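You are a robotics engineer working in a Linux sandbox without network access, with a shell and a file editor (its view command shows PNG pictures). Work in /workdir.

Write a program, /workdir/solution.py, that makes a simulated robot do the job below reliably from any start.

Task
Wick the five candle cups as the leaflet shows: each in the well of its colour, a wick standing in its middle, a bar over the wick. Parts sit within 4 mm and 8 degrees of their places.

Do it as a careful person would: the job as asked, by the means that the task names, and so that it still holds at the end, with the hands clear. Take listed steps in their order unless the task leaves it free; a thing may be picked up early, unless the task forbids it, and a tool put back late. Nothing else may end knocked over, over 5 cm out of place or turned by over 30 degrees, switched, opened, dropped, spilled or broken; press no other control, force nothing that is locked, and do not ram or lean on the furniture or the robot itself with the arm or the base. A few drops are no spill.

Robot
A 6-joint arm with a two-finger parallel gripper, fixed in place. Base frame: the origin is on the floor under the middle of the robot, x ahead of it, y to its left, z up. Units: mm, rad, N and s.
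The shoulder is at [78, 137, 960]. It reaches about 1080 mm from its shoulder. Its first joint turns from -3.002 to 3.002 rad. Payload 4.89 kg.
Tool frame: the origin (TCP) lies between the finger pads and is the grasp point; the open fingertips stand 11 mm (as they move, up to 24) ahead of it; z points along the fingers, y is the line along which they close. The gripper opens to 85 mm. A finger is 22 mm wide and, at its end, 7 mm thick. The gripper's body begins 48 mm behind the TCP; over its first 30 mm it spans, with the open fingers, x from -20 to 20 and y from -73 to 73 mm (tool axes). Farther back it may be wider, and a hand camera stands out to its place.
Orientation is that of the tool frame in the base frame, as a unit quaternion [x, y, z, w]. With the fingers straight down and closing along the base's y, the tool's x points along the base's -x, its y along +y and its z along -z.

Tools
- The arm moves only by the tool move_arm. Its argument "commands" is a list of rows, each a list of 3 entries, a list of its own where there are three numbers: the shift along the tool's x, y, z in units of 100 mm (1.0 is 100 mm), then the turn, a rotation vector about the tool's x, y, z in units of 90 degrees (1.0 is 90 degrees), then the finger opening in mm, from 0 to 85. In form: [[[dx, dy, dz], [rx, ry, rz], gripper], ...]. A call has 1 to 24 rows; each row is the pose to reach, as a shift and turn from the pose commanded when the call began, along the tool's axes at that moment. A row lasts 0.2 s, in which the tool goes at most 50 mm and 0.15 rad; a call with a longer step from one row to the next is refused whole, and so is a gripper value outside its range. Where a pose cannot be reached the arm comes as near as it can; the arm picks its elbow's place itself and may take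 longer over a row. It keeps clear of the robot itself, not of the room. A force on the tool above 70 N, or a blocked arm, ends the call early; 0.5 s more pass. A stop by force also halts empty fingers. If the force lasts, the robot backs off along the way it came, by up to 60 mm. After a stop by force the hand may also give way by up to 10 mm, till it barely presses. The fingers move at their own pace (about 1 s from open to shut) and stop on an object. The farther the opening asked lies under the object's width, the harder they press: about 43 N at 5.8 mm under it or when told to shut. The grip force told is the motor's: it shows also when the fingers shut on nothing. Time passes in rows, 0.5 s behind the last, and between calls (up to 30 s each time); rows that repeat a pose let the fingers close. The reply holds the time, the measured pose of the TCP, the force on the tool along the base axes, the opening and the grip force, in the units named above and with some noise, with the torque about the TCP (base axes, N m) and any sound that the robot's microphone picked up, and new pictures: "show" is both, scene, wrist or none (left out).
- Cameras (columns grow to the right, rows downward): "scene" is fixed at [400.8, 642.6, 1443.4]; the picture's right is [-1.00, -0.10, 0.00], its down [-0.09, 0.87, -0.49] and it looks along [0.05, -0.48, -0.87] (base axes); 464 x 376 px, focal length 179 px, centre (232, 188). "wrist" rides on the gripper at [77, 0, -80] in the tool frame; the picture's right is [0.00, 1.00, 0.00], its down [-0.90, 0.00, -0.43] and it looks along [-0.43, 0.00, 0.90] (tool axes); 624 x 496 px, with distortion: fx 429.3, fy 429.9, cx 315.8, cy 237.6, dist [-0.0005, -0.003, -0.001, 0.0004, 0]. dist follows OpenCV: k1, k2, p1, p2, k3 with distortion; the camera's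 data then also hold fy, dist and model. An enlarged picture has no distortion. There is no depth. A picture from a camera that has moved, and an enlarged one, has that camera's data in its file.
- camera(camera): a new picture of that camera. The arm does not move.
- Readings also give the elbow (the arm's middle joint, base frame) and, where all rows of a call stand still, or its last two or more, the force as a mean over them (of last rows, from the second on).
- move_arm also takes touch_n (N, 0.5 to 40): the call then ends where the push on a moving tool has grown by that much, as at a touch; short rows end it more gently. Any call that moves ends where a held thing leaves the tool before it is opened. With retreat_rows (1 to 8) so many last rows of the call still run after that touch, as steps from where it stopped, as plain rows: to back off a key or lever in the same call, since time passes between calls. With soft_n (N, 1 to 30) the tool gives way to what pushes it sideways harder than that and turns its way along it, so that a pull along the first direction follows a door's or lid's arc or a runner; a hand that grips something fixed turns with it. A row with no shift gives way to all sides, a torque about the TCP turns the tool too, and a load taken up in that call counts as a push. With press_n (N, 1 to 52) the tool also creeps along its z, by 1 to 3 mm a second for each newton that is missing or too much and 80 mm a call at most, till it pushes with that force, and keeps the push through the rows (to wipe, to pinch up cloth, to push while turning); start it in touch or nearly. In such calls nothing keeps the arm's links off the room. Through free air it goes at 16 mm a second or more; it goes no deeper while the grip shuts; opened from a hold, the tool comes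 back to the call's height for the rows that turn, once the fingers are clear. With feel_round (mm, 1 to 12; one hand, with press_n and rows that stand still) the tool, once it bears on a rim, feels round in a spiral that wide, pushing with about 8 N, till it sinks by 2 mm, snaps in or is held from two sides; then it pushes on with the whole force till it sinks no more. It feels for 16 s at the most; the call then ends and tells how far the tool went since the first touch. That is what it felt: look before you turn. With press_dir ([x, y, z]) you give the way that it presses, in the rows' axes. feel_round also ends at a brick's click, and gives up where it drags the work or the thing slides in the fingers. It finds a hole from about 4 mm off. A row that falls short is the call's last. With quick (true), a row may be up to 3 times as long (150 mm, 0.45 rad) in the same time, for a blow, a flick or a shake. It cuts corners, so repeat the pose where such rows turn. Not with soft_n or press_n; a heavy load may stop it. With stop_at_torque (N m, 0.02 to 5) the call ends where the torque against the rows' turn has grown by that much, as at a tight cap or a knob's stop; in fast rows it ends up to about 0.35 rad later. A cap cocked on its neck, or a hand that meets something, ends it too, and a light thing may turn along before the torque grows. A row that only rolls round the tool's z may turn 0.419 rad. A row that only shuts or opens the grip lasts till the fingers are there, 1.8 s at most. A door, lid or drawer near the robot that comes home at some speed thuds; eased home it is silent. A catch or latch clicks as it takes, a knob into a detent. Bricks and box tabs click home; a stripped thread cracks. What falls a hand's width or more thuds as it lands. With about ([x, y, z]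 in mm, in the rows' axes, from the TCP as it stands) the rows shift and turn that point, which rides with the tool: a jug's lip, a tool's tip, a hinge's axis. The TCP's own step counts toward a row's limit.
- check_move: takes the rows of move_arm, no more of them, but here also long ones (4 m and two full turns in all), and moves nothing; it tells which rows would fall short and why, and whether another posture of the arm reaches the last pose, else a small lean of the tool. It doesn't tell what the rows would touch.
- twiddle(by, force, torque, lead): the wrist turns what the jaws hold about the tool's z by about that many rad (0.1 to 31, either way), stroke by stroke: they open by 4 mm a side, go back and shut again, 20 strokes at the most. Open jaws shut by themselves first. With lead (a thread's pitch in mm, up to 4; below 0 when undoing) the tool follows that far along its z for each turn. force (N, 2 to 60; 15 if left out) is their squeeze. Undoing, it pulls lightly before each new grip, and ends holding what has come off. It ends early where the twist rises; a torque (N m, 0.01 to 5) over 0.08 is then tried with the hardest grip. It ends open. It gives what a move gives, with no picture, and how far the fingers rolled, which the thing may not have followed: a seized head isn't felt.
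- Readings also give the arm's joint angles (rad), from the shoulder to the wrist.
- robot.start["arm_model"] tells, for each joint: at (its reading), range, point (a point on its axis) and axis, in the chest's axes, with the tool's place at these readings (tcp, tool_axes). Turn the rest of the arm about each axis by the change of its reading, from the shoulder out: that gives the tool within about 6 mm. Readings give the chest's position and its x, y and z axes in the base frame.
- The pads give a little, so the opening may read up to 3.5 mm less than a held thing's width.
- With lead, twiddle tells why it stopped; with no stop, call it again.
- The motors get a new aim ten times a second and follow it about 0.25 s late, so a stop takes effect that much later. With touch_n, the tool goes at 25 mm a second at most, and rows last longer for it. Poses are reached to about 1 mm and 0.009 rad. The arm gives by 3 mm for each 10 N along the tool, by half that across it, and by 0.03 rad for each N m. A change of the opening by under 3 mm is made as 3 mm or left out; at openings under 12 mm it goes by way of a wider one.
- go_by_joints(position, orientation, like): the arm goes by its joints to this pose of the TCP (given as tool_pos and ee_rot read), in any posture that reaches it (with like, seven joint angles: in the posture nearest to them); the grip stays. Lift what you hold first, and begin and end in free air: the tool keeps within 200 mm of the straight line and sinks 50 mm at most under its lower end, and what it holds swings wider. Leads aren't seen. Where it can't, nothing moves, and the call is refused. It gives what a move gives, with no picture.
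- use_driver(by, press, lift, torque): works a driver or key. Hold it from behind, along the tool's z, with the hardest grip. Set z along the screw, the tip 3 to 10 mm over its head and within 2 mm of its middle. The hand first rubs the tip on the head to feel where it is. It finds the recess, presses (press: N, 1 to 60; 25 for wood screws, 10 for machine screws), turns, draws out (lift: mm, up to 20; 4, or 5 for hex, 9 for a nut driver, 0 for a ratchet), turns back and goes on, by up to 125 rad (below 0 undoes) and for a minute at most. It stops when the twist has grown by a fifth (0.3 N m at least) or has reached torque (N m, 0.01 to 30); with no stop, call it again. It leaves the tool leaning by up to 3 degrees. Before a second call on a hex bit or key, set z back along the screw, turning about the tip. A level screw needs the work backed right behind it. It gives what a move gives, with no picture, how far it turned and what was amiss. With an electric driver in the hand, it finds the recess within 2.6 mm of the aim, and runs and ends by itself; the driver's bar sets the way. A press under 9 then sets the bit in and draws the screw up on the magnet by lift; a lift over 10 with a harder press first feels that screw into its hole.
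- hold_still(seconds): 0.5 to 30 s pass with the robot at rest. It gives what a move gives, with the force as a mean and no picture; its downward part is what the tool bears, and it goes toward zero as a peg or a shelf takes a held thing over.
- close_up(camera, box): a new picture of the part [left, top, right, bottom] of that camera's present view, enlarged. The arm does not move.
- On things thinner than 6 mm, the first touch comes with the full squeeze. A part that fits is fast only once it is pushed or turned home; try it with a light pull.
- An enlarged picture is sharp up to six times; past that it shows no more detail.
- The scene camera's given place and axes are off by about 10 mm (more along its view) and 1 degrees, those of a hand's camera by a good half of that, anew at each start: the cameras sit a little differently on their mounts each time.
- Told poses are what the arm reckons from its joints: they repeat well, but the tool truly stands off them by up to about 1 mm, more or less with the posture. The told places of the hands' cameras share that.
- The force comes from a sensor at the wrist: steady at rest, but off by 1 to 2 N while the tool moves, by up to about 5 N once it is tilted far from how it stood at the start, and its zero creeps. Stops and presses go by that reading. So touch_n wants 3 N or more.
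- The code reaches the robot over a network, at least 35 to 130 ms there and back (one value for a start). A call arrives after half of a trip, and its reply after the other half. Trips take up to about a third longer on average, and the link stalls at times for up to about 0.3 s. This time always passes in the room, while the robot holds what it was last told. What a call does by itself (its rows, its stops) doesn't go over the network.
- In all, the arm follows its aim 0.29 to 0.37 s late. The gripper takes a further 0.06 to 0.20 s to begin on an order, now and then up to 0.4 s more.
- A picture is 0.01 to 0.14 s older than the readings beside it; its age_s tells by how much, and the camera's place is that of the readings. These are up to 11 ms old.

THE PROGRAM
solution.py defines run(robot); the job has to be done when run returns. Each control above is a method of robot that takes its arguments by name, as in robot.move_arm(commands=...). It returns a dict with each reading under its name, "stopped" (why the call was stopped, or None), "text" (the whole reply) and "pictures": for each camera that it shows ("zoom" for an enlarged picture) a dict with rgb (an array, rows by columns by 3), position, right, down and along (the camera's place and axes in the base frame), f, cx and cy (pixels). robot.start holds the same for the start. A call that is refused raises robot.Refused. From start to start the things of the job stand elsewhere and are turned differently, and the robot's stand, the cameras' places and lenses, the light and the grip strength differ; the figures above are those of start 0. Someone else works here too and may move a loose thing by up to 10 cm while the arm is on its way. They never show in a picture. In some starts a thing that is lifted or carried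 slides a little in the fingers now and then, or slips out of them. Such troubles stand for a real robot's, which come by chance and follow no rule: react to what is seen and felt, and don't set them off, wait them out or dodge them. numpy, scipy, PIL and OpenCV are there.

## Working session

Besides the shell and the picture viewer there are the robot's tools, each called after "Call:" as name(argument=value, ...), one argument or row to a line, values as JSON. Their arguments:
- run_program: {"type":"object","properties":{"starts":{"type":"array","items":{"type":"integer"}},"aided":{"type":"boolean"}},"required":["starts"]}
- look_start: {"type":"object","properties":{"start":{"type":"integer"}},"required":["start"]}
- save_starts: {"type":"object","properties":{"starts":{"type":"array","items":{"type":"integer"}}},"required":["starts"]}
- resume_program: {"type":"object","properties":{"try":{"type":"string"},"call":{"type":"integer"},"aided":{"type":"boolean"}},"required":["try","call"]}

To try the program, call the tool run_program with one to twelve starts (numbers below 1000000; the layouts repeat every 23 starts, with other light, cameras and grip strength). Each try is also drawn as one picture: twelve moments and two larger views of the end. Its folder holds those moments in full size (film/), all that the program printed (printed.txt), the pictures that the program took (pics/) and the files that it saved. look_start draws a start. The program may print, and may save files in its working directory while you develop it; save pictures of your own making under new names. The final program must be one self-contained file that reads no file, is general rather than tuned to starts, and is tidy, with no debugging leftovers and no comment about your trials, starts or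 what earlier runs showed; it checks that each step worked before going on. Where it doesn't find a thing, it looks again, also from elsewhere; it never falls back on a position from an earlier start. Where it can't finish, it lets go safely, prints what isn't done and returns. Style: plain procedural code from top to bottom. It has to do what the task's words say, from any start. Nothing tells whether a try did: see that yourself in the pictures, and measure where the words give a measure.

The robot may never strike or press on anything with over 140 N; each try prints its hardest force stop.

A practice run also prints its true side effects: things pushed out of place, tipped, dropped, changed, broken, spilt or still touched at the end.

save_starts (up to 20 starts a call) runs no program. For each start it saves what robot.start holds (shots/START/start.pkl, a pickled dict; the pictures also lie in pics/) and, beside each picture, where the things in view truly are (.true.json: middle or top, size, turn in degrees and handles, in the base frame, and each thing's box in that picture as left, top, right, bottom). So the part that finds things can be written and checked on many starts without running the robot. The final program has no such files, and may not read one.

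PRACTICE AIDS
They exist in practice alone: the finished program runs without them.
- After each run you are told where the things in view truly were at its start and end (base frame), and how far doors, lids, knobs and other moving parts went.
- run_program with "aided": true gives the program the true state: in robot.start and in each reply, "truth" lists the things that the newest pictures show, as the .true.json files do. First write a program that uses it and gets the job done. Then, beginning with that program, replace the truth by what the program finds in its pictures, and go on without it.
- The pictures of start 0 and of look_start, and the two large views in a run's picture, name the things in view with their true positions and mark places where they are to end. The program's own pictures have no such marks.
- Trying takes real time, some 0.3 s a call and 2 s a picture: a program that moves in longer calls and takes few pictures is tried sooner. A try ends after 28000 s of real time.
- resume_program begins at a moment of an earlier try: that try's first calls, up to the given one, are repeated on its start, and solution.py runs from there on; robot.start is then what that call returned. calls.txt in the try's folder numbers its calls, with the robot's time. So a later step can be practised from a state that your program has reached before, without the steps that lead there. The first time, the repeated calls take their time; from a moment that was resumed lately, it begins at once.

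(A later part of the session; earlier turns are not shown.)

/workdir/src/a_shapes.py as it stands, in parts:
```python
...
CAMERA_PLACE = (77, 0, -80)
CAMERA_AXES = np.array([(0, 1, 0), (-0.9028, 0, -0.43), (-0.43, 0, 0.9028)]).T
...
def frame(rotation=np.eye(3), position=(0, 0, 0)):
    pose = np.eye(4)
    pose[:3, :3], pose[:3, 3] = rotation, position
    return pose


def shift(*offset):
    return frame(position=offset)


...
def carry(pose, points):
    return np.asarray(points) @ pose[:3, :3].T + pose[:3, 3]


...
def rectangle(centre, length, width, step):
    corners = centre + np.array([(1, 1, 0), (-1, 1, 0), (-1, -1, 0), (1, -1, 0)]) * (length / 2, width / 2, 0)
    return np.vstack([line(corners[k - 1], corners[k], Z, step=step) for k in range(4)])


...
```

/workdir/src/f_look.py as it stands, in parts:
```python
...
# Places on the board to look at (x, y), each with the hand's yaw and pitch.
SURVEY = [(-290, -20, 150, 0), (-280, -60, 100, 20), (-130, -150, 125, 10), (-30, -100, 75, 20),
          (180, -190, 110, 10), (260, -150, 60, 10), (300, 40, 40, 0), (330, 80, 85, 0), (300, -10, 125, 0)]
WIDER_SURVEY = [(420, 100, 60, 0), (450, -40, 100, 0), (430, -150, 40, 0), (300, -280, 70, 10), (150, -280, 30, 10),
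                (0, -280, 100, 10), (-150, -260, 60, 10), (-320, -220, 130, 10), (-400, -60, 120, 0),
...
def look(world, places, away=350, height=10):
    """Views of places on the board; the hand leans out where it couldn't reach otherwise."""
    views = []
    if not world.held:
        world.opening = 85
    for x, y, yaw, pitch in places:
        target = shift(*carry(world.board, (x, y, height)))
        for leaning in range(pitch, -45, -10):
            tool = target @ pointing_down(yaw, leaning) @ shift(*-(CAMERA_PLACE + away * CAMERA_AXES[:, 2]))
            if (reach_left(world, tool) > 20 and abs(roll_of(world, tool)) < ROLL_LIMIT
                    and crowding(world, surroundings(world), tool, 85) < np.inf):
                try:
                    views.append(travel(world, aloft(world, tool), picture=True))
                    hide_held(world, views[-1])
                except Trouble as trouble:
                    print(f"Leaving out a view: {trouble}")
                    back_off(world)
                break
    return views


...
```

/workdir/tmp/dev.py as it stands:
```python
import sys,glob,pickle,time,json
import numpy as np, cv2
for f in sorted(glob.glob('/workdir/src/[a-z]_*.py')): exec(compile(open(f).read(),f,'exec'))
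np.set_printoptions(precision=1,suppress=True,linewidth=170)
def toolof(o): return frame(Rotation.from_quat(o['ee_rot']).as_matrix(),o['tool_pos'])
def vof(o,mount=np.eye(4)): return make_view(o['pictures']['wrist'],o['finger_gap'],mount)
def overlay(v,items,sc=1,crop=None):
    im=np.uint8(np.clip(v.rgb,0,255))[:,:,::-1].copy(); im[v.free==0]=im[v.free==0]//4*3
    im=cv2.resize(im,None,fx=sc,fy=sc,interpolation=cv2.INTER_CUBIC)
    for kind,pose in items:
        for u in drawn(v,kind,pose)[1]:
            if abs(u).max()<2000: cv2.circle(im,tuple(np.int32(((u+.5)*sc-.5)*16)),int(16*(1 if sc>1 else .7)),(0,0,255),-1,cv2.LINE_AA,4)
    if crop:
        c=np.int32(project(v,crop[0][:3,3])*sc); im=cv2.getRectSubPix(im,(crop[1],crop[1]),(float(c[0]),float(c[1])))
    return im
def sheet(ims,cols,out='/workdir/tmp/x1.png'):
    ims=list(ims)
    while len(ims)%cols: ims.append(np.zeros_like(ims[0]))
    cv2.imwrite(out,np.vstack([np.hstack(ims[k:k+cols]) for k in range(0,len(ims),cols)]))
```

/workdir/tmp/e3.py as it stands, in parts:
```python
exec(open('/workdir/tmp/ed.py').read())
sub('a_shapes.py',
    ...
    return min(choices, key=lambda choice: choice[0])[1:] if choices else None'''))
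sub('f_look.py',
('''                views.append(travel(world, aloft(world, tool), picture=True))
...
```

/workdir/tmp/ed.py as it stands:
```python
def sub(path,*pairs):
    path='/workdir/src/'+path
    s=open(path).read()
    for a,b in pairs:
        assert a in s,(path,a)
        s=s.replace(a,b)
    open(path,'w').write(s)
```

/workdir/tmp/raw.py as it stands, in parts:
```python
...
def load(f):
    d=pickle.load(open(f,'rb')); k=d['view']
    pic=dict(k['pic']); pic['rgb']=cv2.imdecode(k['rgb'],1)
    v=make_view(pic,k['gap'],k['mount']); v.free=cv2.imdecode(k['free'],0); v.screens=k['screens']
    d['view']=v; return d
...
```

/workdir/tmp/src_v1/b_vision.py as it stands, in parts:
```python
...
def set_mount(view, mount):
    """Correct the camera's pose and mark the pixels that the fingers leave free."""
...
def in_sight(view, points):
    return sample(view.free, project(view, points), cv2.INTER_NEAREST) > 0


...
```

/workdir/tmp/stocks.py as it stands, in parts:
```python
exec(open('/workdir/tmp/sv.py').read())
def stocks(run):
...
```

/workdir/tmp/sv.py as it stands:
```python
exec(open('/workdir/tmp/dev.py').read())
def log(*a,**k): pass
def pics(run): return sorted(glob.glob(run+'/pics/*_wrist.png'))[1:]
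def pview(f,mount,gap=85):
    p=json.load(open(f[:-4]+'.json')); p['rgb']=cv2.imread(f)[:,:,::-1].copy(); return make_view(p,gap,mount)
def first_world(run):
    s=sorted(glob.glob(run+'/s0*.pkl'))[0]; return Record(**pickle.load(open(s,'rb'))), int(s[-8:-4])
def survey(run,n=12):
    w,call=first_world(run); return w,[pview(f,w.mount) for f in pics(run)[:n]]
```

```bash
cd /workdir && cat > tmp/t21.py <<'E'
exec(open('/workdir/tmp/sv.py').read())
def fake(world,tool):
    cam=tool@frame(CAMERA_AXES,CAMERA_PLACE)
    v=Record(lens=np.array([[429.3,0,315.8],[0,429.9,237.6],[0,0,1]]),rgb=np.zeros((496,624,3),np.float32),gap=85,told=cam,tool=tool,screens=[])
    set_mount(v,np.eye(4)); return v
def travel(world,goal,picture=False): return fake(world,goal)
P=pickle.load(open('tmp/spots.pkl','rb'))
S=eval(sys.argv[1]) if len(sys.argv)>1 else SURVEY
ims=[]
for run in ('011_start37','011_start29','011_start10','011_start23'):
    w,vs0=survey('runs/'+run,3); w.held=None
    vs=vs0+look(w,S)
    x,y=np.meshgrid(np.arange(-500,520,5),np.arange(220,-340,-5))
    pts=carry(w.board,np.dstack([x,y,0*x])); n=0
    for v in vs:
        ok=np.all([in_sight(v,pts+o) for o in [(0,0,5),(0,0,60),(25,0,20),(-25,0,20),(0,25,20),(0,-25,20)]],axis=0)&(norm(pts-v.camera[:3,3],axis=2)<520)
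        n=n+ok
    pal=np.uint8([(0,0,0),(0,0,180),(0,160,220),(0,160,0),(60,200,60),(140,230,140)])
    im=cv2.resize(pal[np.minimum(n,5)],None,fx=3,fy=3,interpolation=cv2.INTER_NEAREST)
    f=lambda p:(int((p[0]+500)*.6),int((220-p[1])*.6))
    cv2.rectangle(im,f((-430,150)),f((430,-150)),(255,255,255),1); cv2.rectangle(im,f((-185,147)),f((185,51)),(255,255,255),1)
    for k,c in zip(P,((255,0,0),(255,0,255),(255,255,0))):
        for p in P[k]: cv2.circle(im,f(p),2,c,-1)
    cv2.putText(im,run+' %d views'%len(vs),(5,15),0,.5,(255,255,255),1); ims.append(im)
sheet(ims,2)
E
python tmp/t21.py
```

```text
(no output)
```

View /workdir/tmp/x1.png

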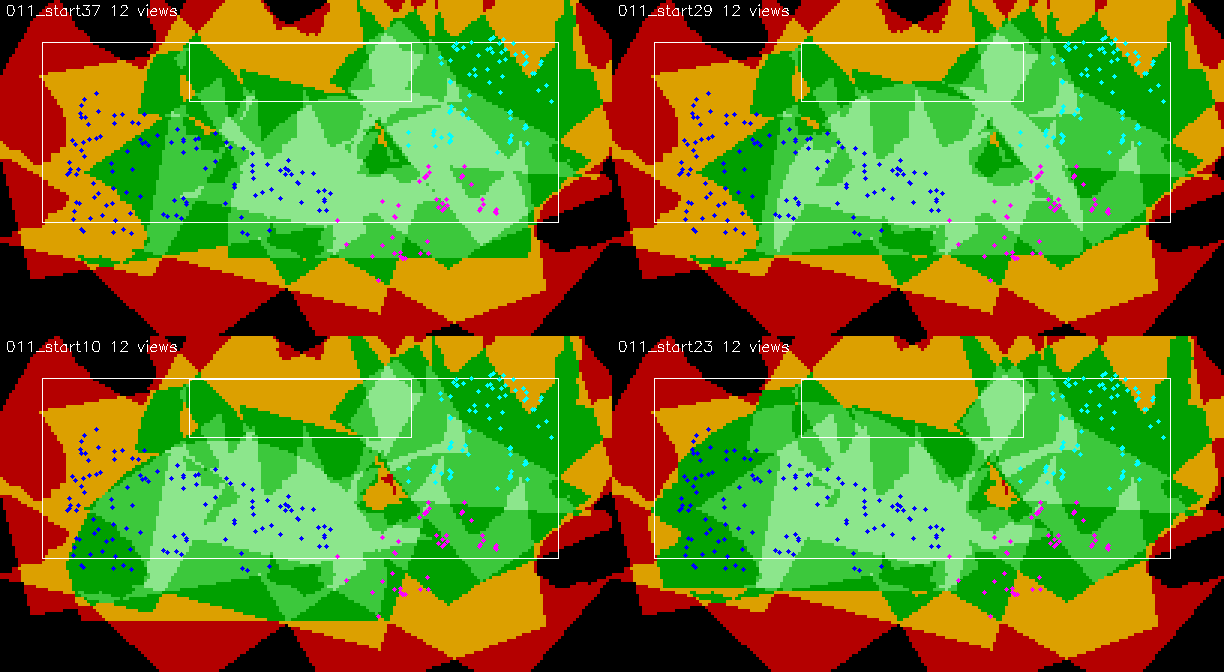

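```bash
cd /workdir && python tmp/t21.py "[(-290,-20,150,0),(-330,-90,125,0),(-330,-70,80,10),(-250,-80,100,20),(-130,-150,125,10),(-30,-100,75,20),(90,-240,50,10),(180,-200,110,10),(270,-150,60,10),(300,40,40,0),(330,80,85,0),(330,80,115,0),(300,-10,130,0)]"; cat tmp/c0.log | tail -3
```

```text
runs/010_start1 12 wick 7
runs/010_start1 12 bar 16
runs/010_start1 53 wick 3
```

View /workdir/tmp/x1.png

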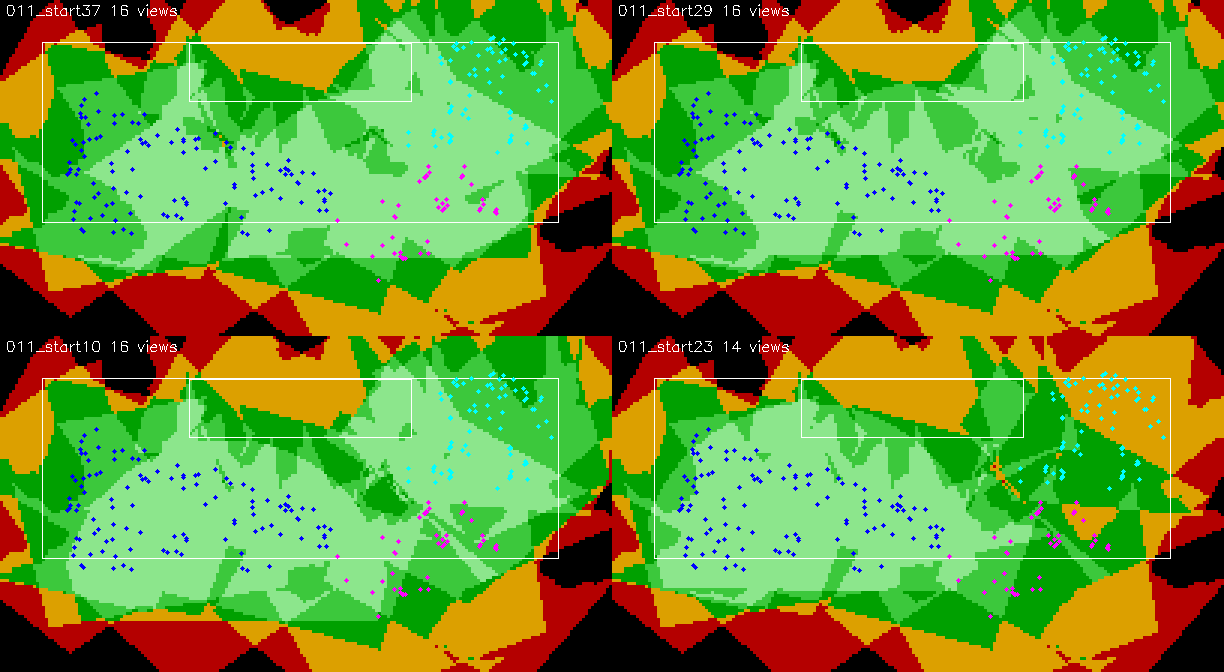

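```bash
cd /workdir && python tmp/t21.py "[(-290,-20,150,0),(-330,-90,125,0),(-330,-70,80,10),(-250,-80,100,20),(-130,-150,125,10),(-30,-100,75,20),(90,-240,50,10),(180,-200,110,10),(270,-150,60,10),(300,40,35,0),(350,100,60,0),(330,80,90,0),(300,-10,125,0)]"; cat tmp/c0.log | tail -3
```

```text
runs/010_start1 12 bar 16
runs/010_start1 53 wick 3
runs/010_start1 53 bar 11
```

View /workdir/tmp/x1.png

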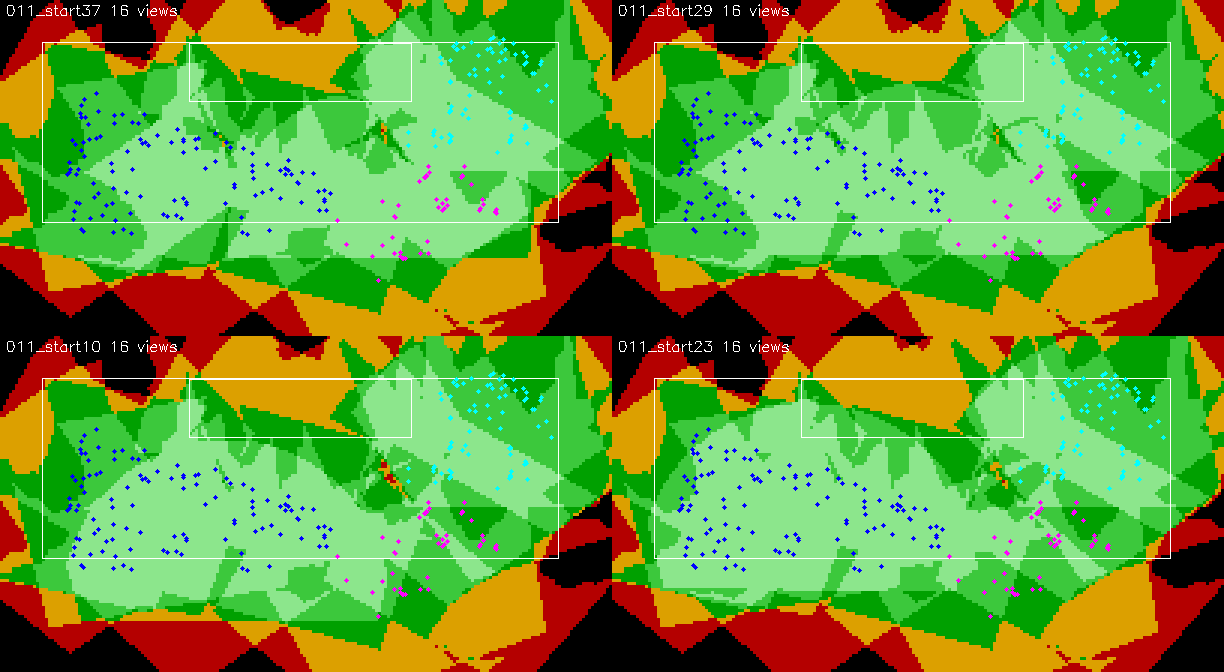

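```bash
cd /workdir && cp -r src tmp/src_v2 && python - <<'E'
exec(open('tmp/ed.py').read())
sub('f_look.py',
('''SURVEY = [(-290, -20, 150, 0), (-280, -60, 100, 20), (-130, -150, 125, 10), (-30, -100, 75, 20),
          (180, -190, 110, 10), (260, -150, 60, 10), (300, 40, 40, 0), (330, 80, 85, 0), (300, -10, 125, 0)]
''','''SURVEY = [(-290, -20, 150, 0), (-330, -90, 125, 0), (-330, -70, 80, 10), (-250, -80, 100, 20),
          (-130, -150, 125, 10), (-30, -100, 75, 20), (90, -240, 50, 10), (180, -200, 110, 10),
          (270, -150, 60, 10), (300, 40, 35, 0), (350, 100, 60, 0), (330, 80, 90, 0), (300, -10, 125, 0)]
'''),
('''    """Views of places on the board; the hand leans out where it couldn't reach otherwise."""
    views = []
''','''    """Views of places on the board, past what is held; the hand leans out where it can't reach otherwise."""
    views, sight = [], CAMERA_PLACE + CAMERA_AXES @ (0.35 * away if world.held else 0, 0, away)
'''),
('''@ shift(*-(CAMERA_PLACE + away * CAMERA_AXES[:, 2]))''','''@ shift(*-sight)'''),
)
E
sleep 420; tail -n 2 tmp/c0.log tmp/c1.log
```

```text
==> tmp/c0.log <==
runs/011_start26 12 bar 14
runs/011_start26 56 wick 4

==> tmp/c1.log <==
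runs/011_start29 139 wick 5
runs/011_start29 139 bar 14
```

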